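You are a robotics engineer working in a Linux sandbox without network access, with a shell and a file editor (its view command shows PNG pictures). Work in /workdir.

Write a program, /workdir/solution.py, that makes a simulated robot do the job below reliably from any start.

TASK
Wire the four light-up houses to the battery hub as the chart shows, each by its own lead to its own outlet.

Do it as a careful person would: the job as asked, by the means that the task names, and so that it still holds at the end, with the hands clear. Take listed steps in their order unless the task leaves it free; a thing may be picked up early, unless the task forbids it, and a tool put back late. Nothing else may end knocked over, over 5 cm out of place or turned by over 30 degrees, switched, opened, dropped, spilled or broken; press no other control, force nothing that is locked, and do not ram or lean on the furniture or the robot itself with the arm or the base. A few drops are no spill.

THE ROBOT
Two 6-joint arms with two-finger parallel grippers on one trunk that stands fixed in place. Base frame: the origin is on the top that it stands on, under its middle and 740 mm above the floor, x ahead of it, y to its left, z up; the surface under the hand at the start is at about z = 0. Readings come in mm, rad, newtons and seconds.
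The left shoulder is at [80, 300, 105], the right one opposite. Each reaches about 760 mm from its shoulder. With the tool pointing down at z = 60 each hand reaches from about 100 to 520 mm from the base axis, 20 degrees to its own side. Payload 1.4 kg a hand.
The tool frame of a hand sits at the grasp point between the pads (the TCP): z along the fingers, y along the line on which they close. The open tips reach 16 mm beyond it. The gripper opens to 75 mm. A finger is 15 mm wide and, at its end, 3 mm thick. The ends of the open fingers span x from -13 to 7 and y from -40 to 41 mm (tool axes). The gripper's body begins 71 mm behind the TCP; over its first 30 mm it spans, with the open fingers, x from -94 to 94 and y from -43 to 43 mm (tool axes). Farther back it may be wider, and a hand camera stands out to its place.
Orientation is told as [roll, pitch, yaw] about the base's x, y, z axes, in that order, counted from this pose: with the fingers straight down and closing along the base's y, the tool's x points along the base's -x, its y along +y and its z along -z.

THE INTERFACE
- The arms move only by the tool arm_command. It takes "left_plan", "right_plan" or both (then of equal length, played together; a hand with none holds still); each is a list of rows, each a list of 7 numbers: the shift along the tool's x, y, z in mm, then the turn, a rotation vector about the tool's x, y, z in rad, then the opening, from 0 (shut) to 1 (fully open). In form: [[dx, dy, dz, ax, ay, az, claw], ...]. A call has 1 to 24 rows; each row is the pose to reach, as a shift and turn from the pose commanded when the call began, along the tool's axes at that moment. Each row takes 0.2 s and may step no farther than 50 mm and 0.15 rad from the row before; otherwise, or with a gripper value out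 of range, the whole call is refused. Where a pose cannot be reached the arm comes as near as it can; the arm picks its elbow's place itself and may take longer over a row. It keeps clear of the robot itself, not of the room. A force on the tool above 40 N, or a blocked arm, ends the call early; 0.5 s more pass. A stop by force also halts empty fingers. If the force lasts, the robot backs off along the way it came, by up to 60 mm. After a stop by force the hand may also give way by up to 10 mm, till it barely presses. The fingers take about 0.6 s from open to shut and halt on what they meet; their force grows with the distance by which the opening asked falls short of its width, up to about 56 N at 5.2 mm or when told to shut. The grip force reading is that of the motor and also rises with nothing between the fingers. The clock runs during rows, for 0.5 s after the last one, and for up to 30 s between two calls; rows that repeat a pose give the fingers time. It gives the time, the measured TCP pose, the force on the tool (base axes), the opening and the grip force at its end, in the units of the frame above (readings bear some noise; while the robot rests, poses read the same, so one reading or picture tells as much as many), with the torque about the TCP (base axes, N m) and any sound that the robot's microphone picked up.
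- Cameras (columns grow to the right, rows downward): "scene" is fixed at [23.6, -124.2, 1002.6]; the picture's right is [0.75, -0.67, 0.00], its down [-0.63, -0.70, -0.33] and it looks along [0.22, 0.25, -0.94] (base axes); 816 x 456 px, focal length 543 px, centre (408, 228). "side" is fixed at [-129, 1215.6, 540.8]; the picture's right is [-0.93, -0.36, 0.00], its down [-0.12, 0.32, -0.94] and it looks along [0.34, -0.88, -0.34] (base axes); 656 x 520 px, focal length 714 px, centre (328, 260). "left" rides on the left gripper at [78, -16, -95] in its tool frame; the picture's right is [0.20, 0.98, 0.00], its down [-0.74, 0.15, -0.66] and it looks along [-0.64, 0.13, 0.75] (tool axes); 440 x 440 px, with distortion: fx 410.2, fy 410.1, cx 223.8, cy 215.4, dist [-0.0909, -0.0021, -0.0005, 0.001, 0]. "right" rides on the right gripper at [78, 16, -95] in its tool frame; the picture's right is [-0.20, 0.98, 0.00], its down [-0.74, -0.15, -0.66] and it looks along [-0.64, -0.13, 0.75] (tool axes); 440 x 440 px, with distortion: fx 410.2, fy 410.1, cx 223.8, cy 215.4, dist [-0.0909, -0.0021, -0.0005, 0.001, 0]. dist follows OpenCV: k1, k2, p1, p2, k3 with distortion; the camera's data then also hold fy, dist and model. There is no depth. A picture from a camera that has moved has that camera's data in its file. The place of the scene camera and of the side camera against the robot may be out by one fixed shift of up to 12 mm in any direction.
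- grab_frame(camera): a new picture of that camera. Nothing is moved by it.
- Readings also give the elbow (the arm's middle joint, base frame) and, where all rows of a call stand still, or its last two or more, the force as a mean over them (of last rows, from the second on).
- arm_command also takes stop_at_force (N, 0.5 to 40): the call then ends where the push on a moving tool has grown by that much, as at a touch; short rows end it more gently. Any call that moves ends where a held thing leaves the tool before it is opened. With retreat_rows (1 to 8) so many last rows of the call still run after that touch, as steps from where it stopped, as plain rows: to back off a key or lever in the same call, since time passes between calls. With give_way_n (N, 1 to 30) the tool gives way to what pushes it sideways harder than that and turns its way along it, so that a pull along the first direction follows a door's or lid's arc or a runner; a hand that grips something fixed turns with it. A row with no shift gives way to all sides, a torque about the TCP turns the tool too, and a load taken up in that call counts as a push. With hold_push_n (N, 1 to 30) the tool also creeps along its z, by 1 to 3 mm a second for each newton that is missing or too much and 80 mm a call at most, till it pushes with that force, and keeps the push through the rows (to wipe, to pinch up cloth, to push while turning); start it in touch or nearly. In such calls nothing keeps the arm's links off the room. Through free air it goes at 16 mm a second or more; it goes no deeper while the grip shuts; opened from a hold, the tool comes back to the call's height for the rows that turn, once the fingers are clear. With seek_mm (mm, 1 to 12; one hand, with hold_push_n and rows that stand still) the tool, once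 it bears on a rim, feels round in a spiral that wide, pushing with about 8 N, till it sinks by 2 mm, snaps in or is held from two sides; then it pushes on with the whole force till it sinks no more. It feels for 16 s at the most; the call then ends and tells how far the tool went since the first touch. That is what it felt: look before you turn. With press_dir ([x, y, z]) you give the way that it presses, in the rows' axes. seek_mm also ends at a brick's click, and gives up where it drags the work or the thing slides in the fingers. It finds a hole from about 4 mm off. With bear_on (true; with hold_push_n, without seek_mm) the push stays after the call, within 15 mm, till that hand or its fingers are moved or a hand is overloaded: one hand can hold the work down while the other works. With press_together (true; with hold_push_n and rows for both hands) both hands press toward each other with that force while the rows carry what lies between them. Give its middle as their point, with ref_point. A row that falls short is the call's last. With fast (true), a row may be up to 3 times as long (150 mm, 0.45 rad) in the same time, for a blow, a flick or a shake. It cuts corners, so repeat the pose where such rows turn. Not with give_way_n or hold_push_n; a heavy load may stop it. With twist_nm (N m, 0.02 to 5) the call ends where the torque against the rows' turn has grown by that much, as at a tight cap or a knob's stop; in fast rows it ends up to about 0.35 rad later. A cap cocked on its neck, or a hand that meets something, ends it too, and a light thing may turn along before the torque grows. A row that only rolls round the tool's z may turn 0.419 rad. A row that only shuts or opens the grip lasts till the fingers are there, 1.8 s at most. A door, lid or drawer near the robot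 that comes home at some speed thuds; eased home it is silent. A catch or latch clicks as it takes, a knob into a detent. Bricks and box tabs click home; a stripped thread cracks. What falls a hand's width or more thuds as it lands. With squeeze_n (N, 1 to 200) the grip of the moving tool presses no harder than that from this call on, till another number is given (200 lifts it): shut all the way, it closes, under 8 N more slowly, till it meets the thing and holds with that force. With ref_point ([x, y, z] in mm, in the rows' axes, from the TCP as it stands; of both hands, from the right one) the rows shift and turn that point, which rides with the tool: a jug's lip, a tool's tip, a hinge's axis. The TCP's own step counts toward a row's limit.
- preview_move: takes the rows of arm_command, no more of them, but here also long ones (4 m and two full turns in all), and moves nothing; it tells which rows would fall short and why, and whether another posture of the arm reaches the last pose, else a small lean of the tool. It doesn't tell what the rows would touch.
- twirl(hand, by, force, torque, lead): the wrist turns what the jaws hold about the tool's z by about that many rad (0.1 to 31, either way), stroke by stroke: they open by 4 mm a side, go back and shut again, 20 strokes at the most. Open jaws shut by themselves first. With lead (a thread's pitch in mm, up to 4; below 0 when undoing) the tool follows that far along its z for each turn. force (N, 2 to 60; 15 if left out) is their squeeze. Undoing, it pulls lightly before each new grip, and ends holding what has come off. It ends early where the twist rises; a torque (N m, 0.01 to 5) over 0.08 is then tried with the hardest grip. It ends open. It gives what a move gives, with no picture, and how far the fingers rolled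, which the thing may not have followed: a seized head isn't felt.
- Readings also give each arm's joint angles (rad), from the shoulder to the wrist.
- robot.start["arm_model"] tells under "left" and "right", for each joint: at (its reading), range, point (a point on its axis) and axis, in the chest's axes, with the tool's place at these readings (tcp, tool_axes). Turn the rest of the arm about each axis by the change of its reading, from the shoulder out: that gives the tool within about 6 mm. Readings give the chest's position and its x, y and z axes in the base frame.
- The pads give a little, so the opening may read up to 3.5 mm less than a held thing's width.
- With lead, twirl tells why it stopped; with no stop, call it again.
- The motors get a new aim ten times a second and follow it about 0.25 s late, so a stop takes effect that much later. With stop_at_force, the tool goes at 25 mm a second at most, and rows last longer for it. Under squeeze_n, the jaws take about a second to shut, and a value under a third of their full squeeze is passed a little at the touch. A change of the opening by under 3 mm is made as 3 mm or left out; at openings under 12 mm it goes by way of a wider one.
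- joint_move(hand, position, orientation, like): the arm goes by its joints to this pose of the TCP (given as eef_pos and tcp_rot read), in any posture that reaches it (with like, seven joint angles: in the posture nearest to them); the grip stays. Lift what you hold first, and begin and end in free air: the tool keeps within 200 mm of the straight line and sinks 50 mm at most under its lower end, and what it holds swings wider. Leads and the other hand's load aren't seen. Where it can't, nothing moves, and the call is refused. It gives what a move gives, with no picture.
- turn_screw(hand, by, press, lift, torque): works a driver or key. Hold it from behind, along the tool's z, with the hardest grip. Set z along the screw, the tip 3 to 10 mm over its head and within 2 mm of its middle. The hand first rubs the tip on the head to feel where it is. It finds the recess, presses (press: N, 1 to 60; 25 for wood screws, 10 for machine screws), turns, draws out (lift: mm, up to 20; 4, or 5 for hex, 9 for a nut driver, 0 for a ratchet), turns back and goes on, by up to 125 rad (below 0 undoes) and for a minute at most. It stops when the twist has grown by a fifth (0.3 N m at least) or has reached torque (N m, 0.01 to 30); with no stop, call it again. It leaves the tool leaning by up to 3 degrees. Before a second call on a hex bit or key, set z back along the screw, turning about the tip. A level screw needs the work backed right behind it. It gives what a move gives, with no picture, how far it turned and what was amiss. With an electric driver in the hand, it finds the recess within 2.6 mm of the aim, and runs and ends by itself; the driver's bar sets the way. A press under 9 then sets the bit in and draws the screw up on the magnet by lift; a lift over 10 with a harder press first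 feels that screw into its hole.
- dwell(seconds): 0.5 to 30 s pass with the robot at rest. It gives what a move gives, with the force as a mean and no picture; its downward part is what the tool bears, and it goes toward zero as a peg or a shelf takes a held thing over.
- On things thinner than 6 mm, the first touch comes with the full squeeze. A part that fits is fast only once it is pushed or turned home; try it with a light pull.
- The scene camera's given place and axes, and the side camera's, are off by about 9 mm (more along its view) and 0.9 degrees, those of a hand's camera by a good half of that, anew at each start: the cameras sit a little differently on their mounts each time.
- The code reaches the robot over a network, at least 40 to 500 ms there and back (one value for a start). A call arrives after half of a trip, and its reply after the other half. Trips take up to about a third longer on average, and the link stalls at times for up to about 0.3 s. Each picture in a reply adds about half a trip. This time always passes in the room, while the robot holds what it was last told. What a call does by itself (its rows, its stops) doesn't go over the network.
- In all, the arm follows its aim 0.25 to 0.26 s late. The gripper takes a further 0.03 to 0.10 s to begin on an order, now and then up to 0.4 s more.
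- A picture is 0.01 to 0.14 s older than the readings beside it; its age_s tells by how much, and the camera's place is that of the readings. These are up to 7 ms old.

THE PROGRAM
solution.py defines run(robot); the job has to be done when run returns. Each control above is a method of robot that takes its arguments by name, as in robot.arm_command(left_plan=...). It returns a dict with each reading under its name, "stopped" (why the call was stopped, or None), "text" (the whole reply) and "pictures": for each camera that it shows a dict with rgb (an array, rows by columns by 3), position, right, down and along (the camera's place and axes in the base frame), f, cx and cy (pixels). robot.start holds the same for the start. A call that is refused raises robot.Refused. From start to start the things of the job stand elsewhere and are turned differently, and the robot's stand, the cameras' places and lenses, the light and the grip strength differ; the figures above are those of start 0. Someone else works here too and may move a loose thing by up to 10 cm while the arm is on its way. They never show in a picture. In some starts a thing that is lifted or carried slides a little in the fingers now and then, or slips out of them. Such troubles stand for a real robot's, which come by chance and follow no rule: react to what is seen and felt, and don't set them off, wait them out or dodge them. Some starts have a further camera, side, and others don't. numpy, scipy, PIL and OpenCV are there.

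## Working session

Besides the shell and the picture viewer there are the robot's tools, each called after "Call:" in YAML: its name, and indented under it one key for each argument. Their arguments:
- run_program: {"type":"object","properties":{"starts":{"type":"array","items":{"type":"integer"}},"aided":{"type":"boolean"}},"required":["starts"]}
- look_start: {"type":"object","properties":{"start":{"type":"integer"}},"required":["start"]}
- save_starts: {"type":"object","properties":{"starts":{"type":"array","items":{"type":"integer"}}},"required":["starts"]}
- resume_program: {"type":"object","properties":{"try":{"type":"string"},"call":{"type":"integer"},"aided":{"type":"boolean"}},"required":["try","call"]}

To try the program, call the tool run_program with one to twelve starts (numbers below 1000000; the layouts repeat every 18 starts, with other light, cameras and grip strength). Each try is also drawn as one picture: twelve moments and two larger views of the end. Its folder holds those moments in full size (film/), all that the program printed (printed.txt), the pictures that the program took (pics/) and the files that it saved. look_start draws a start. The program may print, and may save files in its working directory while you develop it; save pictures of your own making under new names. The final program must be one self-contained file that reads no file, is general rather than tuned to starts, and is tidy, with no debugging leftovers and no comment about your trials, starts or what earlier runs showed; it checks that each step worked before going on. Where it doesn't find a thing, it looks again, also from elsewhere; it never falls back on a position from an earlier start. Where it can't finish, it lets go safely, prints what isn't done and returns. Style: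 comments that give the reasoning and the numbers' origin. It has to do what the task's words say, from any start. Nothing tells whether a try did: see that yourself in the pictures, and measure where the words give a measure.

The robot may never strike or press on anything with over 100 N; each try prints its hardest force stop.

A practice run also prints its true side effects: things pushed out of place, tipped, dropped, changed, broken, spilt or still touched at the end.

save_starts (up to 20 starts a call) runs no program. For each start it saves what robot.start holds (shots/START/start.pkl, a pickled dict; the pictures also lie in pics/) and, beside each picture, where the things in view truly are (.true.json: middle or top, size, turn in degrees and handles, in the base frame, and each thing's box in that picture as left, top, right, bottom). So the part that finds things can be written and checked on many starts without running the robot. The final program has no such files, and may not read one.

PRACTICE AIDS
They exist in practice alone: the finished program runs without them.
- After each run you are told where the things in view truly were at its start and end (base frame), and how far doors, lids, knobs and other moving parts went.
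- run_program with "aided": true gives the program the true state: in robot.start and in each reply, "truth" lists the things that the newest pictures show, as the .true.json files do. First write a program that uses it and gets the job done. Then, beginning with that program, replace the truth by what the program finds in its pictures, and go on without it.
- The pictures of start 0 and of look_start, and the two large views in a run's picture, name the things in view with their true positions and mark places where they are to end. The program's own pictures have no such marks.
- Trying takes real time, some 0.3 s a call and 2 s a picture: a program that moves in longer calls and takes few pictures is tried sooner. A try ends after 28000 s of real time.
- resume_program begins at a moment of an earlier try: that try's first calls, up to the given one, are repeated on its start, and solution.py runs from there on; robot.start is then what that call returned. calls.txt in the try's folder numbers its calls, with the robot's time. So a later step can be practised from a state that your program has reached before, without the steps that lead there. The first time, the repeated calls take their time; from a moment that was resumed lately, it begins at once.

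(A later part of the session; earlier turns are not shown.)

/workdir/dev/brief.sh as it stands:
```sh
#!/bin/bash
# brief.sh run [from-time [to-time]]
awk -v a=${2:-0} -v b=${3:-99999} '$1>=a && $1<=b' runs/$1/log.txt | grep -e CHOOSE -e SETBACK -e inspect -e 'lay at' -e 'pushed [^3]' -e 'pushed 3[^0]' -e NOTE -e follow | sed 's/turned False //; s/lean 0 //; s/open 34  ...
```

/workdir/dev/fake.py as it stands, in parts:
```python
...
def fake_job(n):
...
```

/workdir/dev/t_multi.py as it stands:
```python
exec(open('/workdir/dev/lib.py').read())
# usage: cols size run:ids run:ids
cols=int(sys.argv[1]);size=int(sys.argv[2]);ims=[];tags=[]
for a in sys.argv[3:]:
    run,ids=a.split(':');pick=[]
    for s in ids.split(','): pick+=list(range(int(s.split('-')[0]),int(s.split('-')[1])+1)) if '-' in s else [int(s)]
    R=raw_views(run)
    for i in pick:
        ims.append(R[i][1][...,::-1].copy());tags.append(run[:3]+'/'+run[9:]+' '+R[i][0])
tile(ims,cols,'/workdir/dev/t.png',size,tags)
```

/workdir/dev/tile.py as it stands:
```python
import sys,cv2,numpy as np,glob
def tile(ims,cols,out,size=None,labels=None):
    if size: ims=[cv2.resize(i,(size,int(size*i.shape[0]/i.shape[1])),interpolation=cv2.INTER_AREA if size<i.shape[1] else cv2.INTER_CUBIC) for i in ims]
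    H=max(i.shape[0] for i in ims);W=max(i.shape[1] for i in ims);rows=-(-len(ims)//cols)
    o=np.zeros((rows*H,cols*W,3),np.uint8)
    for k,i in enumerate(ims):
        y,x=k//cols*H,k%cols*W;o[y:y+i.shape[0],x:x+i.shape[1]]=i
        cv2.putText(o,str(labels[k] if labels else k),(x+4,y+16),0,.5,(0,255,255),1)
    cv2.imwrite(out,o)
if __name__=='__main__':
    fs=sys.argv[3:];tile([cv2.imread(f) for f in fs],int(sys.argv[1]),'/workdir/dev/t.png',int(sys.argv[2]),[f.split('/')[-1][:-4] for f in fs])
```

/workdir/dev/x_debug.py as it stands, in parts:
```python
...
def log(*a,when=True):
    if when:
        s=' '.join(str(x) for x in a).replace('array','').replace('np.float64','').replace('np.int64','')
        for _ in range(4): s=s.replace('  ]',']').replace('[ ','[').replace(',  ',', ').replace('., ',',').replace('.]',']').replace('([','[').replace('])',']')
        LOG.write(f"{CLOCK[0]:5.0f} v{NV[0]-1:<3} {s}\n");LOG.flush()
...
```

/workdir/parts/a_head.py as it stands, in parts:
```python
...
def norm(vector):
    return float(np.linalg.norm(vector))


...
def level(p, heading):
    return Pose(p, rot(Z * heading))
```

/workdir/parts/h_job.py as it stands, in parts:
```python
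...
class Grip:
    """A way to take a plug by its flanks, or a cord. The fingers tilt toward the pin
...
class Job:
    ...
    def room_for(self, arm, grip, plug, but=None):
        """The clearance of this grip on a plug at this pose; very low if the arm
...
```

View /workdir/dev/t.png

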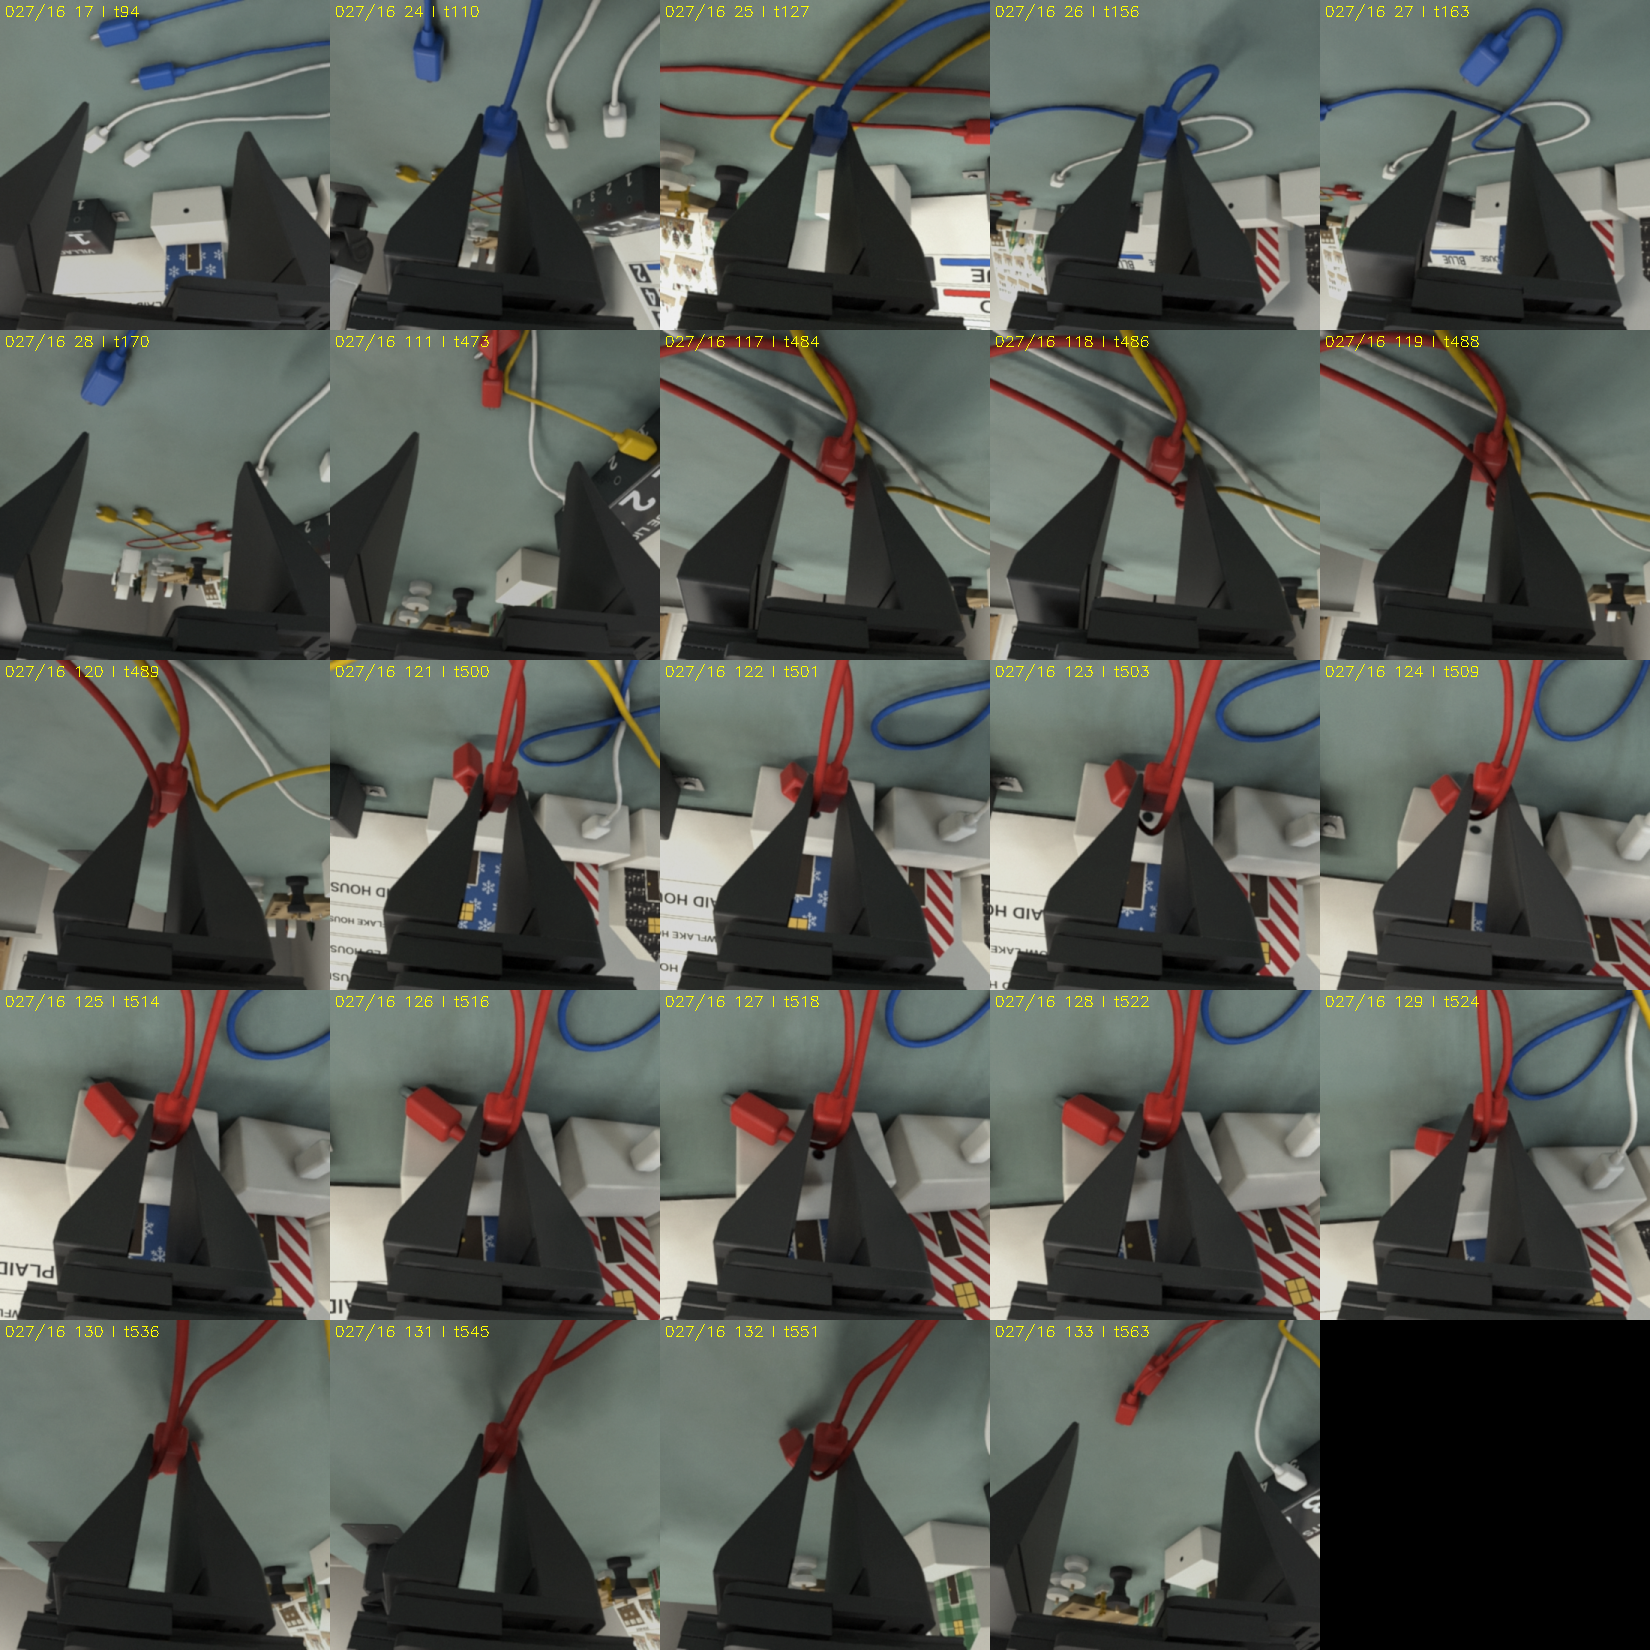

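```bash
cd /workdir && python3 dev/t_multi.py 5 330 027_start14:237,238,239,243,244,245,249,256,257,274,275,276,278,281,284,285,304,305,308,309; bash dev/brief.sh 027_start14 0 741; grep inspect runs/027_start4/log.txt | cut -c1-130
```

```text
 66 v13 NOTE orders [('wyrb', 4.9), ('wryb', 6.5), ('ywrb', 6.5), ('yrbw', 8.1)]
 66 v13 CHOOSE blue [223. 446. 6] -68 left turned True None 4.6
 81 v19 lay at [180. 520. 7.5] -17
 95 v21 CHOOSE yellow [263. 302. 7] 60 left None 4.1
 112 v26 lay at [240. 260. 7.5] 52
 126 v28 CHOOSE yellow [235. 337. 7] 61 left None 4.3
 140 v33 lay at [260. 200. 7.5] 52
 156 v35 CHOOSE white [365. 376. 5] -121 left tilt 0.3 turned True None 3.9
 180 v42 lay at [340. 300. 7.5] -69
 194 v44 CHOOSE white [340. 307. 9] -102 left tilt 0.1 None 4.0
 222 v51 lay at [340. 260. 7.5] -69
 232 v53 CHOOSE white [337. 269. 9] -102 left tilt 0.1 turned True None 4.4
 249 v58 lay at [340. 260. 7.5] -69
 258 v60 CHOOSE white [340. 265. 9] -102 left tilt 0.3 lean -0.15 open 26 None 4.8
 283 v68 lay at [320. 280. 7.5] -52
 300 v71 follow white 69 [302. 343. 3] False
 300 v71 CHOOSE cord white end [297. 390. 3] at [299. 413. 3] to [260. 520. 7.5] left tilt 0.3 open 17
 315 v78 NOTE pinched 3.0
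 343 v83 CHOOSE white [268. 391. 3] -81 left tilt 0.3 turned True open 26 None 5.6
 367 v90 lay at [340. 400. 7.5] -52
 379 v92 CHOOSE white [340. 401. 10] -72 left tilt 0.3 turned True None 6.4
 412 v99 lay at [340. 400. 7.5] -52
 422 v101 CHOOSE white [344. 401. 10] -72 left tilt 0.1 turned True None 5.2
 438 v110 lay at [320. 360. 7.5] -52
 448 v112 CHOOSE white [323. 364. 9] -77 left tilt 0.1 turned True open 26 None 5.8
 469 v120 lay at [340. 340. 7.5] -52
 478 v122 NOTE orders [('wyrb', 1.6), ('wryb', 3.1), ('ywrb', 5.9), ('wrby', 7.5)]
 478 v122 CHOOSE white [338. 343. 9] -75 left None 3.6
 502 v130 lay at [200. 560. 7.5] 0
 521 v132 CHOOSE white [272. 431. 8] -61 left tilt 0.3 None 4.2
 528 v133 SETBACK the white plug needs another grip
 528 v133 CHOOSE white [268. 430. 7] -73 left turned True None 4.3
 548 v139 lay at [200. 580. 7.5] -17
 565 v141 CHOOSE yellow [265. 206. 8] 25 left outlet 1 1.3
 613 v155 inspect yellow outlet 1 [0.3 -0.4 0.3] [0.1 0. 0.8] support 1.0 99 inside 1.0
 613 v155 CHOOSE yellow [237. 255. 8] 44 left its house 3.1
 619 v156 SETBACK the yellow plug is no longer where it was
 619 v156 CHOOSE yellow [301. 264. 6] 45 left its house 2.6
 671 v169 inspect yellow its house [0.6 0.1 -0.4] [1.5 -0.2 0.6] support 0.99 101 inside 1.0
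 671 v169 NOTE orders [('rbw', 1.7), ('rwb', 1.7), ('wrb', 1.7), ('brw', 5.6)]
 671 v169 CHOOSE blue [190. 416. 6] -69 left turned True None 4.9
 680 v170 SETBACK the blue plug is no longer where it was
 680 v170 CHOOSE red [349. 171. 6] 70 left outlet 4 0.5
 687 v171 NOTE cords [10. 11] landing -5
 729 v189 inspect red outlet 4 [0.3 0. 0.3] [-0.2 0.8 -0.2] support 1.0 99 inside 1.0
 729 v189 CHOOSE red [313. 201. 8] 71 left its house 1.5
 735 v190 SETBACK the red plug is no longer where it was
 735 v190 CHOOSE red [333. 214. 7] -34 left its house 1.3
 741 v191 NOTE cords [11. 12. 2. 11] landing -10
  294 v58    inspect white its house [0.4 0.  0.1] [0.2 0.2 0.5] support 1.0 90 inside 1.0
  347 v70    inspect white outlet 3 [0.2 -0.1  0.4] [-1.5  0.  -0.2] support 1.0 91 inside 1.0
  427 v91    inspect yellow outlet 1 [0.3 0.  0.4] [0.8 -0.3  0.2] support 1.0 92 inside 1.0
  541 v114   inspect yellow its house [0.9  0.3 -0.2] [2.1 0.8 0.3] support 0.98 92 inside 1.0
  608 v134   inspect red outlet 4 [-0.1  0.   0.3] [0.3 0.1 0.2] support 1.0 93 inside 1.0
  723 v157   inspect red its house [1.9  0.3 -0.5] [2.7 1.1 0.9] support 1.0 89 inside 1.0
  784 v171   inspect blue outlet 2 [-0.8  0.1  0.5] [0.5 -0.7 -0.9] support 1.0 86 inside 1.0
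  888 v195   inspect blue its house [-0.1 -0.2 -0.3] [-2.   1.3 -1.7] support 0.9 90 inside 1.0
  892 v196   inspect blue its house [-1.7  0.1 -0.1] [-2.1  0.4 -1.1] support 0.91 83 inside 1.0
  895 v197   inspect blue its house [0.1 -0.1 -0.4] [-1.4  1.1 -1.2] support 0.9 87 inside 1.0
  899 v198   inspect blue outlet 2 [-0.1 -0.7  0.3] [3.4 0.2 2. ] support 0.99 79 inside 1.0
  899 v198   inspect red outlet 4 [0.2 0.1 0.2] [0.4  0.1 -0.4] support 1.0 76 inside 1.0
  899 v198   inspect white outlet 3 [0.  0.1 0.2] [1.3 -0.4  0.1] support 1.0 78 inside 1.0
  899 v198   inspect yellow outlet 1 [0.1 -0.   0.4] [-1.3 -0.6 -0.5] support 1.0 83 inside 1.0
  908 v199   inspect red its house [0.5  0.3 -0.5] [3.7 0.6 0.7] support 0.96 81 inside 1.0
  912 v200   inspect white its house [0.2  0.1 -0.4] [0.2 0.8 0.5] support 1.0 83 inside 1.0
  914 v201   inspect yellow its house [0.3  0.2 -0.3] [2.7 0.4 0.8] support 1.0 84 inside 1.0
```

View /workdir/dev/t.png

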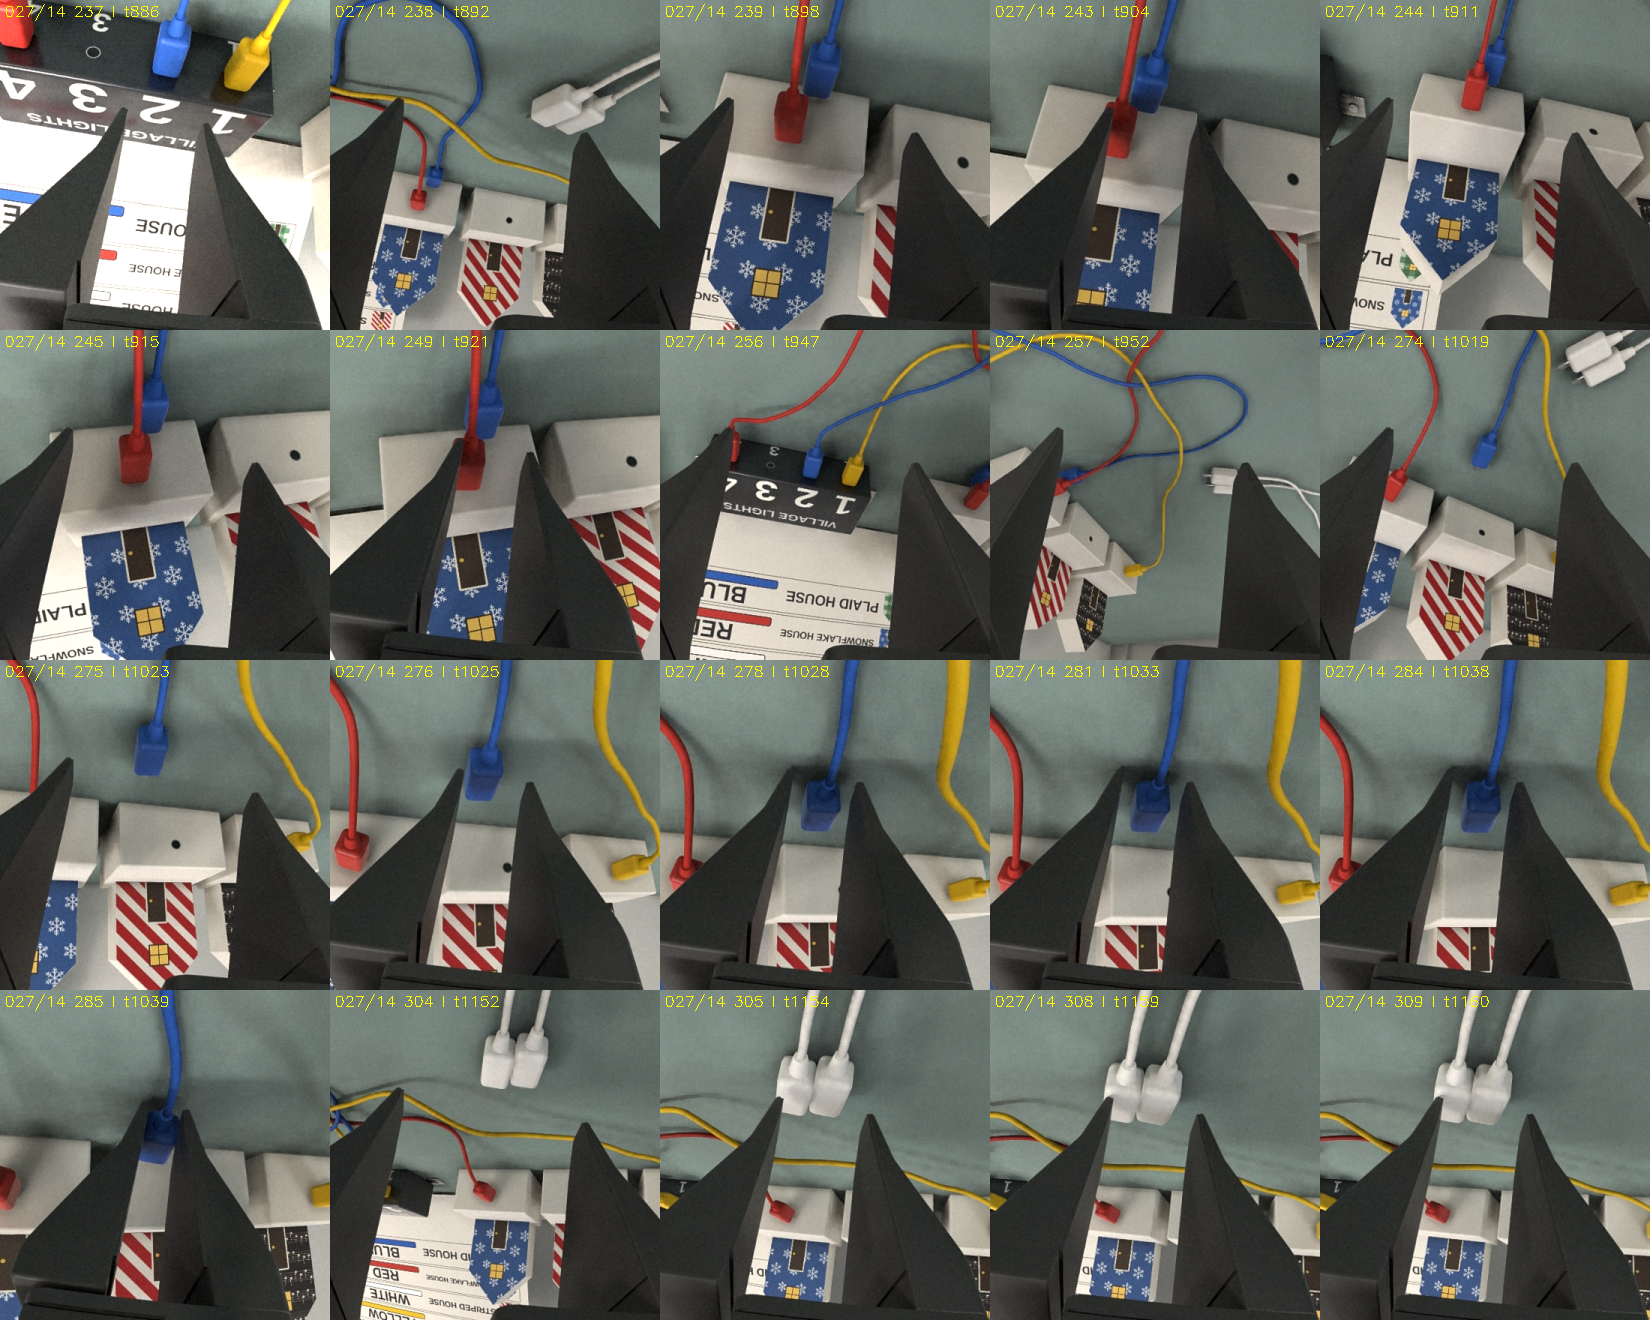

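```bash
cd /workdir && cat > dev/stats.py <<'E'
import sys,glob,re,collections
runs=[r for a in sys.argv[1:] for r in sorted(glob.glob(f'/workdir/runs/{a}_*'))]
tot=collections.Counter()
for r in runs:
    L=open(r+'/log.txt').read().splitlines()
    ch=[l for l in L if 'CHOOSE' in l]
    sb=[re.sub(r'red|blue|white|yellow|left|right|outlet \d|its house|[\d.]+','_',l.split('SETBACK')[1])[:60] for l in L if 'SETBACK' in l]
    c=collections.Counter(sb);tot+=collections.Counter({k:min(v,5) for k,v in c.items()})
    print(r.split('/')[-1],'t',L[-1].split()[0],'picks',len(ch),'relay',sum(' None ' in l for l in ch),'cord',sum('CHOOSE cord' in l for l in ch),'setbacks',len(sb),'taken',sum('spot taken' in l for l in L),'missed',sum('NOTE missed' in l for l in L),'hang',sum('NOTE hanging' in l for l in L),open(r+'/printed.txt').read().strip().splitlines()[-1][:40])
for k,v in tot.most_common(): print(v,k)
E
python3 dev/stats.py 025 027
cat > dev/t_spring.py <<'E'
import sys,glob,re,numpy as np
for r in [r for a in sys.argv[1:] for r in sorted(glob.glob(f'/workdir/runs/{a}_*'))]:
    L=open(r+'/log.txt').read().splitlines();out=[]
    num=lambda s:[float(x) for x in re.findall(r'-?\d+\.?\d*',s)]
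    ch=lay=None
    for l in L:
        t=l.split(None,2)[2]
        if t.startswith('CHOOSE') and 'cord' not in t: ch=(t.split()[1],num(t)[:4],'T' if 'turned True' in t else '');lay=None
        elif t.startswith('lay at'): lay=num(t)
        elif t.startswith('note') and lay and ch and t.split()[1]==ch[0] and 'laid' in prev:
            v=np.array(num(t)).reshape(-1,6);k=np.linalg.norm(v[:,:2]-lay[:2],axis=1).argmin()
            w=lambda a:(a+180)%360-180
            out.append(f"{ch[2]}{ch[1][3]:.0f}>{lay[3]:.0f}:{w(v[k,3]-lay[3]):+.0f}({np.hypot(lay[0]-ch[1][0],lay[1]-ch[1][1]):.0f})");lay=None
        if not t.startswith('note'): prev=t
    print(r.split('/')[-1],' '.join(out))
E
python3 dev/t_spring.py 025 027
```

```text
025_start26 t 836 picks 19 relay 7 cord 1 setbacks 6 taken 0 missed 1 hang 0 all eight plugs are home
025_start27 t 1079 picks 23 relay 7 cord 0 setbacks 13 taken 0 missed 0 hang 0 all eight plugs are home
025_start29 t 962 picks 15 relay 5 cord 0 setbacks 12 taken 0 missed 1 hang 0 all eight plugs are home
025_start31 t 939 picks 23 relay 8 cord 1 setbacks 7 taken 0 missed 0 hang 0 all eight plugs are home
025_start33 t 785 picks 20 relay 12 cord 0 setbacks 3 taken 0 missed 2 hang 0 all eight plugs are home
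025_start38 t 911 picks 17 relay 6 cord 0 setbacks 3 taken 0 missed 1 hang 0 all eight plugs are home
027_start10 t 1156 picks 28 relay 13 cord 1 setbacks 18 taken 3 missed 0 hang 1 all eight plugs are home
027_start12 t 959 picks 19 relay 9 cord 0 setbacks 5 taken 0 missed 1 hang 2 all eight plugs are home
027_start14 t 1363 picks 36 relay 15 cord 4 setbacks 32 taken 3 missed 0 hang 2 not done: blue lead to its house
027_start16 t 1197 picks 24 relay 12 cord 0 setbacks 35 taken 5 missed 5 hang 0 not done: blue lead to its house
027_start17 t 878 picks 15 relay 4 cord 0 setbacks 3 taken 0 missed 0 hang 0 all eight plugs are home
027_start27 t 850 picks 16 relay 6 cord 0 setbacks 4 taken 0 missed 0 hang 1 all eight plugs are home
027_start3 t 1210 picks 24 relay 13 cord 0 setbacks 7 taken 0 missed 2 hang 2 all eight plugs are home
027_start4 t 918 picks 16 relay 7 cord 0 setbacks 3 taken 0 missed 1 hang 0 all eight plugs are home
027_start6 t 1255 picks 20 relay 10 cord 1 setbacks 10 taken 0 missed 1 hang 0 all eight plugs are home
027_start7 t 1100 picks 25 relay 10 cord 1 setbacks 8 taken 0 missed 1 hang 2 all eight plugs are home
53  the _ plug is no longer where it was
18  no hand can get at the _ cord
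13  the _ plug needs another grip
8  the fingers do not get down by the _ plug
8  another cord hangs on the _ plug
5  a pose is out of reach
5  a cord holds the _ hand back
5  a socket could not be made out
3  in look the _ arm was held up: stopped in row _ (_ hand): t
3  the _ plug is not home in _
1  a cord holds the _ plug back
1  no clear way for the _ hand
1  the _ plug sits askew in the fingers
1  the _ plug is not held well: the fingers are _ mm apart
025_start26 -123>-103:-4(172) -150>-103:-23(75) 86>0:+12(46) 89>0:+13(71) T-159>103:+15(230)
025_start27 -119>-103:-33(87) 113>103:+28(141) 54>0:+32(10) 83>86:+18(64) 71>69:-14(63) 55>52:-1(9) 51>52:-17(21) -167>-103:-16(51)
025_start29 -118>-103:-11(290) -126>-103:-7(185) 102>0:+14(6) 70>0:+14(34)
025_start31 -126>-103:-8(204) -125>-103:-17(22) -115>-103:-14(98) 71>0:+3(28) -174>-103:-33(33) 152>0:-10(150) 173>103:+34(113)
025_start33 -93>-103:-9(121) -93>-86:-1(200) 71>17:-9(75) 152>103:+29(132) 52>17:+36(112) T163>-103:-20(54) 51>17:+41(39) 58>17:+20(34) -118>-34:-18(92)
025_start38 67>86:+23(188) 70>0:-16(247) -95>-17:-16(228) -91>-86:-18(58) 73>86:-1(91) 51>17:+4(50)
027_start10 -109>-103:-7(103) -93>-86:-3(247) 110>103:+10(108) T89>103:-7(224) T117>103:-22(224) 138>-34:+11(88) -11>-17:+3(262)
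027_start12 78>86:+25(107) 75>69:+15(164) 76>0:+9(35) -97>-103:-1(235) 61>-69:+49(106) -174>34:-56(244)
027_start14 T-68>-17:+8(86) 60>52:+5(48) 61>52:-27(139) T-121>-69:-33(80) -102>-69:-33(47) T-102>-69:-33(9) -102>-52:-13(25) T-81>-52:-20(73) T-72>-52:-20(1) T-72>-52:-25(48) T-77>-52:-23(29) -75>0:-11(257) T-73>-17:-16(165) -34>-34:-18(47)
027_start16 -88>-52:-19(154) 127>17:+5(68) T-168>103:+57(55) T164>-103:-19(98) T177>-103:-13(113) -71>-17:-47(78) -159>-69:-8(123) -77>-69:-8(42)
027_start17 -100>0:-25(149) -100>-103:-5(77) 110>17:+13(38) -96>-17:-22(200)
027_start27 -119>-103:-31(88) 113>103:+29(142) 132>0:+8(121) T164>103:+34(154)
027_start3 97>103:+0(189) 98>103:+0(161) T60>17:+19(184) -67>0:-2(98) 12>17:+42(387) 98>103:+10(104) 85>17:+17(52) 143>-34:+8(182) -21>-17:+24(113)
027_start4 -103>-103:+1(102) T87>86:-15(159) T86>103:-5(248) 113>17:+7(42) 158>-52:+42(60)
027_start6 -69>-103:-1(95) -69>-103:-2(86) 88>86:+36(126) 80>86:+12(151) T164>86:+20(248) T106>17:+22(310) 39>-34:+31(49)
027_start7 -87>0:-23(106) -42>-86:+3(198) 91>86:-1(81) -10>-17:-5(238) 90>86:+16(102) 92>86:-20(49) 92>17:-6(64) -69>-34:-23(64)
```

```bash
cd /workdir && cat > dev/t_reach.py <<'E'
exec(open('/workdir/dev/fake.py').read())
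job=fake_job(3);room=job.room;room.plugs=[];arm=job.hands.arms[0]
tilts=[float(x) for x in sys.argv[1:]]
for p in ([140,300],[165,284],[200,310],[199,359],[150,380],[100,420],[230,300],[280,300],[344,401],[390,300],[300,100],[200,0],[300,0],[380,0],[130,130],[90,0]):
    print(p)
    for tilt in tilts:
        row=''
        for h in range(-180,180,15):
            g=Grip(tilt);pose=level([*p,7.5],np.radians(h));r=max(job.room_for(a,g,pose) for a in job.hands.arms)
            row+='.' if r==-99 else ('x' if r<-1 else '#')
        print(f'  {tilt:5}',row[:12],row[12:])
E
python3 dev/t_reach.py 0.5 0.3 0.1 -0.15 -0.35 | paste - - - - - - | sed 's/\t/ /g'
```

```text
[140, 300]     0.5 ..........xx xxx.........     0.3 ......xxxxxx xxxxxxx.....     0.1 .....xxxxxxx xxxxxxxx....   -0.15 ...xxxxxxxxx xxxxxxxxxx..   -0.35 ...xxxxxxxxx xxxxxxxxxx..
[165, 284]     0.5 .......xxxxx xxxxx.......     0.3 .....xxxxxxx xxxxxx......     0.1 ....xxxxxxxx xxxxxxxx....   -0.15 ...xxxxxxxxx xxx##xxxx...   -0.35 ..xxxxxxxxxx xxx###xxxx..
[200, 310]     0.5 .......##xxx xxxx###.....     0.3 ......###xxx xxx#####....     0.1 .....####xxx xxx#####....   -0.15 ....x####xxx xx######x...   -0.35 ...xx####### ########xx..
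[199, 359]     0.5 ........##xx xxxx####....     0.3 .......####x xxxx#####...     0.1 ......#####x xxxx######..   -0.15 .....######x xx########x.   -0.35 .....####### ###xxxxxx#x.
[150, 380]     0.5 ..........xx xxxxxxxxx...     0.3 .........xxx xxxxxxxxxx..     0.1 ........xxxx xxxxxxxxxxx.   -0.15 ......xxxxx# xxxxx##xxxxx   -0.35 x....xxxx##x xxxxxxxxxxxx
[100, 420]     0.5 ............ #xxxxxxxxxx.     0.3 ...........# #xxxxxxxxxx#     0.1 #.........x# #xxxxxxx####   -0.15 #x......xxx# ##xxxxxx####   -0.35 #xx.....xxx# ##xxxxxx####
[230, 300]     0.5 .......###xx xx####......     0.3 ......####xx xx#####.....     0.1 .....#####xx xx######....   -0.15 ....######## #########...   -0.35 ...x######## #########x..
[280, 300]     0.5 ......####xx xx#####.....     0.3 ......###### #######.....     0.1 .....####### ########....   -0.15 ....######## #########...   -0.35 ....#######x xx#######...
[344, 401]     0.5 .......xxx## ########....     0.3 .......xx### #########...     0.1 ......xx#### #########...   -0.15 ......###xxx #xx#xx#xx#..   -0.35 .....###xxx. ....xxxxxx..
[390, 300]     0.5 ......###### #######.....     0.3 .....x####x# ##x####x....     0.1 .....###xxxx xxxxx###....   -0.15 .....#xxxxxx xxxxxxx#....   -0.35 ....##xxx... ....xxx##...
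[300, 100]     0.5 ...######### ##########..     0.3 ...######### ##########..     0.1 ..########## #####.......   -0.15 ..########## ######.....#   -0.35 ..#####.##.. .xx###.....#
[200, 0]     0.5 ..########xx .xx########.     0.3 .########### x###########     0.1 .########### ############   -0.15 ....######## #########...   -0.35 .........### ####........
[300, 0]     0.5 ...######### ##########..     0.3 ..########## ###########.     0.1 ..########## ###########.   -0.15 .#####..#### #####..#####   -0.35 .###....##x. ..x##....###
[380, 0]     0.5 ....######## #########...     0.3 ....######## #########...     0.1 ..########## ###########.   -0.15 ..##....xx.. ...xx....##.   -0.35 ..##...xxx.. ...xxx...##.
[130, 130]     0.5 ..####xxx... ............     0.3 .#####xxx### ............     0.1 ...#x#xxx### ##xx........   -0.15 ......###### ####........   -0.35 .......##### #####.......
[90, 0]     0.5 ............ ............     0.3 ............ ............     0.1 ............ ............   -0.15 ..........xx xxx.........   -0.35 ..........xx xxx.........
```

```bash
cd /workdir && cat dev/x_self.py dev/t_self.py; ls runs | tr '\n' ' '; head -c 1800 runs/020_start3/printed.txt; grep -h "held up" runs/02[5-7]*/log.txt | cut -c1-260
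```

```text
import pickle
def log(*a,when=True): pass
def run(robot):
    rng=np.random.default_rng(1);room=Room();hands=Hands(robot,room);D=[];shown=0
    def prev(arm,poses):
        st=[arm.aim.inv()@p for p in poses]
        return robot.preview_move(**{arm.side+'_plan':[[float(v) for v in (*s.p,*rotvec(s.R),1)] for s in st]})
    def parked(arm):
        s=np.sign(arm.kin.base[1]);return hand_pose(arm.kin.base+[150,200*s,200],.9*s,.35)
    for arm in hands.arms:
        arm.move(Pose(arm.pose.p+[-30,0,20],rot(-Y*.25)@arm.pose.R));arm.move(parked(arm));print(arm.side,arm.pose.p-parked(arm).p,arm.q)
    for arm in hands.arms:
        s=np.sign(arm.kin.base[1]);n=0
        arm.move(hand_pose(arm.kin.base+[270,-150*s,150],-.3*s,.3))
        while n<260:
            g=hand_pose([rng.uniform(70,330),s*rng.uniform(-260,620),rng.uniform(20,150)],0,0);h=arm.kin.bearing(g.p)+rng.uniform(-1.7,1.7)
            g=hand_pose(g.p,h,rng.choice([0,.15,.3,.5]))
            q,r=arm.kin.solve(g)
            if r<.05: continue
            try: route=arm.kin.route(arm.pose,arm.q,g,200)
            except Trouble: continue
            n+=1;idx=np.unique(np.linspace(1,len(route)-1,12).round().astype(int))
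            r=prev(arm,[arm.told.forward(route[k])[0] for k in idx]);D.append((arm.side,route[idx],r['text']))
            if 'every' not in r['text'] and shown<1 and s>0: shown+=1;print(r)
        arm.move(parked(arm))
    pickle.dump(D,open('self.pkl','wb'))
    arm=hands.arms[0];arm.move(hand_pose(arm.kin.base+[270,-150,150],-.3,.3))
    bad=[d for d in D if d[0]=='left' and 'body' in d[2] and arm.told.forward(d[1][-1])[0].p[2]>110 and arm.told.forward(d[1][-1])[0].p[1]<50]
    for d in bad[:4]:
        home=hand_pose(arm.kin.base+[270,-150,150],-.3,.3)
        try: arm.move(arm.told.forward(d[1][-1])[0]);print('no stop')
        except Trouble as t: print(t)
        print(arm.pose.p.round(),'preview back:',prev(arm,[home])['text'][:200])
        try: arm.move(home);print('moved back')
        except Trouble as t:
            print(t)
            try:
                r=robot.joint_move(hand='left',position=[float(v) for v in home.p],orientation=[float(v) for v in Rotation.from_matrix(home.R@TOOL_DOWN.T).as_euler('xyz')])
                arm.take(r);arm.aim=arm.read;print('joint_move',r['stopped'],arm.pose.p-home.p)
            except robot.Refused as e: print('refused',e)
import sys;sys.path.insert(0,'dev')
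from fake import *
import re
job=fake_job(3);arms={a.side:a for a in job.hands.arms};room=job.room
print(arms['left'].told.range.T)
D=pickle.load(open('runs/020_start3/self.pkl','rb'))
R=[]
for side,qs,t in D:
    k=len(qs) if 'every' in t else int(re.search(r'\(row (\d+)',t).group(1))-1
    if k<len(qs) and 'body' not in t: qs=qs[:k]
    R+=[(i==k,arms[side],arms[side].told.forward(q)[0],q) for i,q in enumerate(qs[:k+1])]
room.plugs=[];room.span=(-np.inf,np.inf)
bad=np.array([r[0] for r in R])
for h,top in ((50,150),(55,170),(60,170),(60,190),(65,190)):
    Room.STAND=[(Pose([60,y,0]),(-h,-h,0),(h,h,top)) for y in (-300,300)]+[(Pose(),(-60,-50,0),(45,50,900))]
    cl={a:job.hands.clearance(a,34) for a in arms.values()}
    c=np.array([cl[r[1]](r[2]) if r[2].p[0]<300 else 99 for r in R]);q0=np.array([r[3][0] for r in R])
    print(h,top,np.sort(c[bad&(q0<1.35)])[-8:].round(),'good lost',((c<0)&~bad).sum(),((c<8)&~bad).sum())
002_start0 003_start0 004_start0 004_start2 005_start0 006_start0 007_start1 008_start3 008_start5 008_start6 008_start7 008_start8 009_start5 010_start3 010_start5 010_start7 011_start5 011_start7 012_start5 012_start8 013_start0 013_start1 013_start14 014_start12 014_start3 015_start0 015_start12 015_start7 016_start0 016_start3 017_start10 017_start14 017_start18 017_start20 017_start4 017_start6 018_start20 018_start21 018_start25 018_start3 019_start20 019_start21 019_start25 019_start3 020_start3 021_start4 022_start4 023_start4 024_start6 025_start26 025_start27 025_start29 025_start31 025_start33 025_start38 026_start1 026_start14 026_start16 026_start17 026_start27 026_start5 027_start10 027_start12 027_start14 027_start16 027_start17 027_start27 027_start3 027_start4 027_start6 027_start7 left [-1.80005891 -0.20013792 -0.79937486] [-0.93314845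 -0.19828762  1.70202163  1.29094832  1.56182926 -0.0302586 ]
right [ 0.80021778 -0.50003655 -0.99982376] [-0.92939966 -0.19443886  1.7005649   1.2848585   1.55697324 -0.03225548]
{'stopped': None, 'text': "left hand would fall short: row 9, 10, 11, 12 (row 9: the arm would meet the robot's body; short by 28.0 mm and 0.087 rad; no clear posture reaches the last pose from here; it does with the tool turned by [-0.175, -0.192, -0.035] rad about the base axes)", 'left hand would fall short': "row 9, 10, 11, 12 (row 9: the arm would meet the robot's body; short by 28.0 mm and 0.087 rad; no clear posture reaches the last pose from here; it does with the tool turned by [-0.175, -0.192, -0.035] rad about the base axes)", 'pictures': {}}
  574 v148 SETBACK in look the right arm was held up: stopped in row 6 (right hand): the force on the tool passed its limit at 52 N (the readings are from after the stop); the commanded pose is now the measured one
  576 v148 SETBACK in look the right arm was held up: stopped in row 6 (right hand): the force on the tool passed its limit at 52 N (the readings are from after the stop); the commanded pose is now the measured one
  578 v148 SETBACK in look the right arm was held up: stopped in row 5 (right hand): the force on the tool passed its limit at 54 N (the readings are from after the stop); the commanded pose is now the measured one
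  525 v136 SETBACK the left arm was held up: stopped in row 8 (left hand): the force on the tool passed its limit at 40 N (the readings are from after the stop); the commanded pose is now the measured one
  614 v150 SETBACK the left arm was held up: stopped in row 8 (left hand): the force on the tool passed its limit at 46 N (the readings are from after the stop); the commanded pose is now the measured one
  631 v164 SETBACK the left arm was held up: stopped in row 9 (left hand): the force on the tool passed its limit at 54 N (the readings are from after the stop); the commanded pose is now the measured one
```

View /workdir/runs/027_start16/film/11_1197s.png

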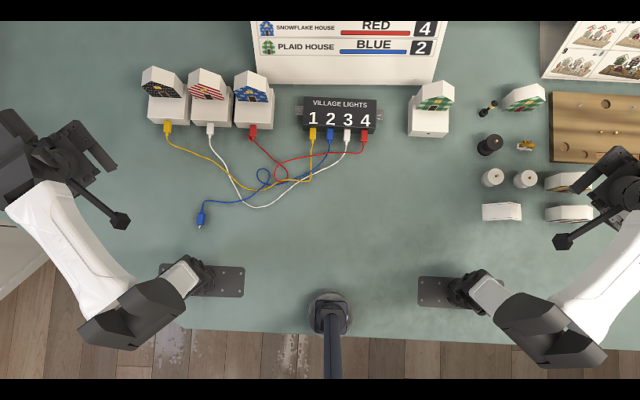

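```bash
cd /workdir && bash dev/brief.sh 027_start6 | grep -B6 -A4 "made out" | head -40; echo; bash dev/brief.sh 027_start10 | grep -B5 -A3 "no hand" | head -50; echo; bash dev/brief.sh 027_start4 720 900; awk '$1>=800 && $1<=890' runs/027_start4/log.txt | grep -e leg -e tip -e push | cut -c1-100 | tr '\n' ';' | sed 's/  */ /g'
```

```text
 866 v190 CHOOSE blue [195. 189. 11] -98 left outlet 2 2.6
 917 v202 NOTE missed [-4.7 -1.5 -3. ]
 943 v210 pushed 36
 948 v212 inspect blue outlet 2 [-3.8 -0.4 0.3] [-5.4 1.5 1.4] support 0.9 99 inside 1.0
 948 v212 SETBACK the blue plug is not home in outlet 2
 951 v213 inspect blue outlet 2 [-3.9 -0.6 0.7] [-5.1 1. 1.4] support 0.93 96 inside 1.0
 954 v214 SETBACK a socket could not be made out
 956 v215 inspect blue outlet 2 [-3.8 -0.6 0.6] [-5.1 1.1 1.4] support 0.95 97 inside 1.0
 959 v216 inspect blue outlet 2 [-4. -0.5 0.9] [-5.4 1.4 1.5] support 0.93 104 inside 1.0
 961 v217 SETBACK a socket could not be made out
 967 v217 CHOOSE blue [181. 133. 9] -106 left None 4.7
 976 v218 SETBACK the blue plug is no longer where it was
 986 v219 inspect blue outlet 2 [-3.8 -0.5 0.5] [-5.3 1.2 1.4] support 0.95 100 inside 1.0
 988 v220 inspect blue outlet 2 [-3.9 -0.5 0.7] [-5.3 1.2 1.3] support 0.92 103 inside 1.0
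 990 v221 SETBACK a socket could not be made out
 998 v222 inspect blue outlet 2 [-3.7 -0.5 0.3] [-5.1 1. 1.1] support 0.95 97 inside 1.0
 1000 v223 SETBACK a socket could not be made out
 1003 v224 inspect blue outlet 2 [-3.6 -0.5 0.3] [-5.5 1.1 1.3] support 0.91 97 inside 1.0
 1006 v225 inspect blue outlet 2 [-4.2 -0.5 0.9] [-4.9 1.3 1.3] support 0.93 105 inside 0.98
 1008 v226 SETBACK a socket could not be made out
 1035 v232 NOTE no grip []
 1038 v233 follow blue 19 [306. 19. 3] True
 1041 v234 follow blue 15 [225. 4. 3] True
 1045 v235 follow blue 36 [368. 19. 3] True

 379 v84 follow white 0 [213. 267. 3] False
 379 v84 CHOOSE cord white end [213. 267. 3] at [260. 276. 3] to [320. 360. 7.5] left tilt 0.1 turned True open 17
 401 v90 NOTE pinched 3.0
 414 v91 NOTE no grip [[239,355,26], -175)]
 417 v92 follow white 0 [270. 358. 27] False
 417 v92 SETBACK no hand can get at the white cord
 417 v92 NOTE no grip [[239,355,26], -175)]
 419 v93 follow white 0 [270. 358. 27] False
 419 v93 SETBACK no hand can get at the white cord
 419 v93 NOTE no grip [[239,355,26], -175)]
 421 v94 follow white 0 [270. 358. 27] False
 421 v94 SETBACK no hand can get at the white cord
 421 v94 NOTE no grip [[239,355,26], -175)]
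 424 v95 follow white 0 [270. 358. 27] False
 424 v95 SETBACK no hand can get at the white cord
 424 v95 NOTE orders [('rwyb', 1.8), ('rybw', 2.6), ('rywb', 2.6), ('yrbw', 2.6)]
 424 v95 CHOOSE blue [192. 19. 8] -85 left None 4.4
 440 v101 lay at [180. -60. 7.5] -86
--
 684 v164 CHOOSE white [193. 345. 19] 101 left lean 0.3 open 26 outlet 3 5.2
 696 v170 SETBACK the fingers do not get down by the white plug
 706 v171 CHOOSE white [200. 340. 12] 117 left turned True None 6.0
 724 v179 lay at [240. 120. 7.5] 103
 749 v182 follow white 4 [224. 79. 3] False
 749 v182 SETBACK no hand can get at the white cord
 749 v182 CHOOSE white [234. 129. 12] 80 right lean -0.15 open 26 outlet 3 3.1
 812 v199 inspect white outlet 3 [-0.6 -0.1 1. ] [-0.5 0.7 0.1] support 1.0 105 inside 1.0
 812 v199 NOTE orders [('yb', 0.0), ('by', 9.8)]

 723 v157 inspect red its house [1.9 0.3 -0.5] [2.7 1.1 0.9] support 1.0 89 inside 1.0
 723 v157 NOTE orders [('b', 0.0)]
 723 v157 CHOOSE blue [206. 221. 8] -87 left outlet 2 2.4
 784 v171 inspect blue outlet 2 [-0.8 0.1 0.5] [0.5 -0.7 -0.9] support 1.0 86 inside 1.0
 784 v171 CHOOSE blue [180. 166. 8] -102 left None 4.6
 794 v172 SETBACK the blue plug is no longer where it was
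 805 v174 CHOOSE blue [329. 37. 1] 112 right its house 1.3
 888 v195 inspect blue its house [-0.1 -0.2 -0.3] [-2. 1.3 -1.7] support 0.9 90 inside 1.0
 892 v196 inspect blue its house [-1.7 0.1 -0.1] [-2.1 0.4 -1.1] support 0.91 83 inside 1.0
 895 v197 inspect blue its house [0.1 -0.1 -0.4] [-1.4 1.1 -1.2] support 0.9 87 inside 1.0
 899 v198 inspect blue outlet 2 [-0.1 -0.7 0.3] [3.4 0.2 2. ] support 0.99 79 inside 1.0
 899 v198 inspect red outlet 4 [0.2 0.1 0.2] [0.4 0.1 -0.4] support 1.0 76 inside 1.0
 899 v198 inspect white outlet 3 [0. 0.1 0.2] [1.3 -0.4 0.1] support 1.0 78 inside 1.0
 899 v198 inspect yellow outlet 1 [0.1 -0. 0.4] [-1.3 -0.6 -0.5] support 1.0 83 inside 1.0
 802 v172 travel left 2 legs to [146. 161. 134] miss [1. 0.3 -0. ]; 805 v173 travel left 1 legs to [247. 22. 134] miss [-0.4 0.5 -0.2]; 810 v174 travel left 1 legs to [250. 470. 200] miss [-1.3 0.6 0.1]; 820 v174 travel right 2 legs to [337. 15. 57] miss [1.3 0.6 -0.7]; 859 v185 travel right 3 legs to [305. -210. 72] miss [0.7 2.9 -0.8]; 862 v187 tip [-42.6 5.4 12.2] [1.4 0.1 1.1]; 865 v188 tip [-18.3 3.5 -0.7] [0.5 0.4 0.2]; 868 v189 tip [-6.1 2.5 -0.1] [0.2 0.2 0.5]; 870 v190 tip [-5.6 1.6 0.4] [0.2 0.2 0.5]; 872 v191 tip [-4.7 1. 0.8] [0.2 0.1 0.2]; 874 v192 tip [-4.5 -0.1 0.7] [-0.1 -0. -0.2]; 879 v193 tip [4.2 -0.1 -0.3] [0.1 0.6 0.1]; 882 v193 pushed 30; 882 v194 tip [8.2 -0.1 -0.2] [0.1 0.1 0.2];
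```

```bash
cd /workdir && python3 - <<'E'
import sys,glob,cv2
sys.path.insert(0,'dev')
from tile import tile
ims=[];tags=[]
for s in (4,6,10,12,7,3):
    f=sorted(glob.glob(f'runs/027_start{s}/film/*.png'))[-1];im=cv2.imread(f);ims.append(cv2.resize(im[60:320,100:520],None,fx=2,fy=2,interpolation=cv2.INTER_CUBIC));tags.append(str(s))
import numpy as np
cv2.imwrite('dev/t.png',np.vstack([np.hstack(ims[k:k+2]) for k in (0,2,4)]))
E
```

```text
(no output)
```

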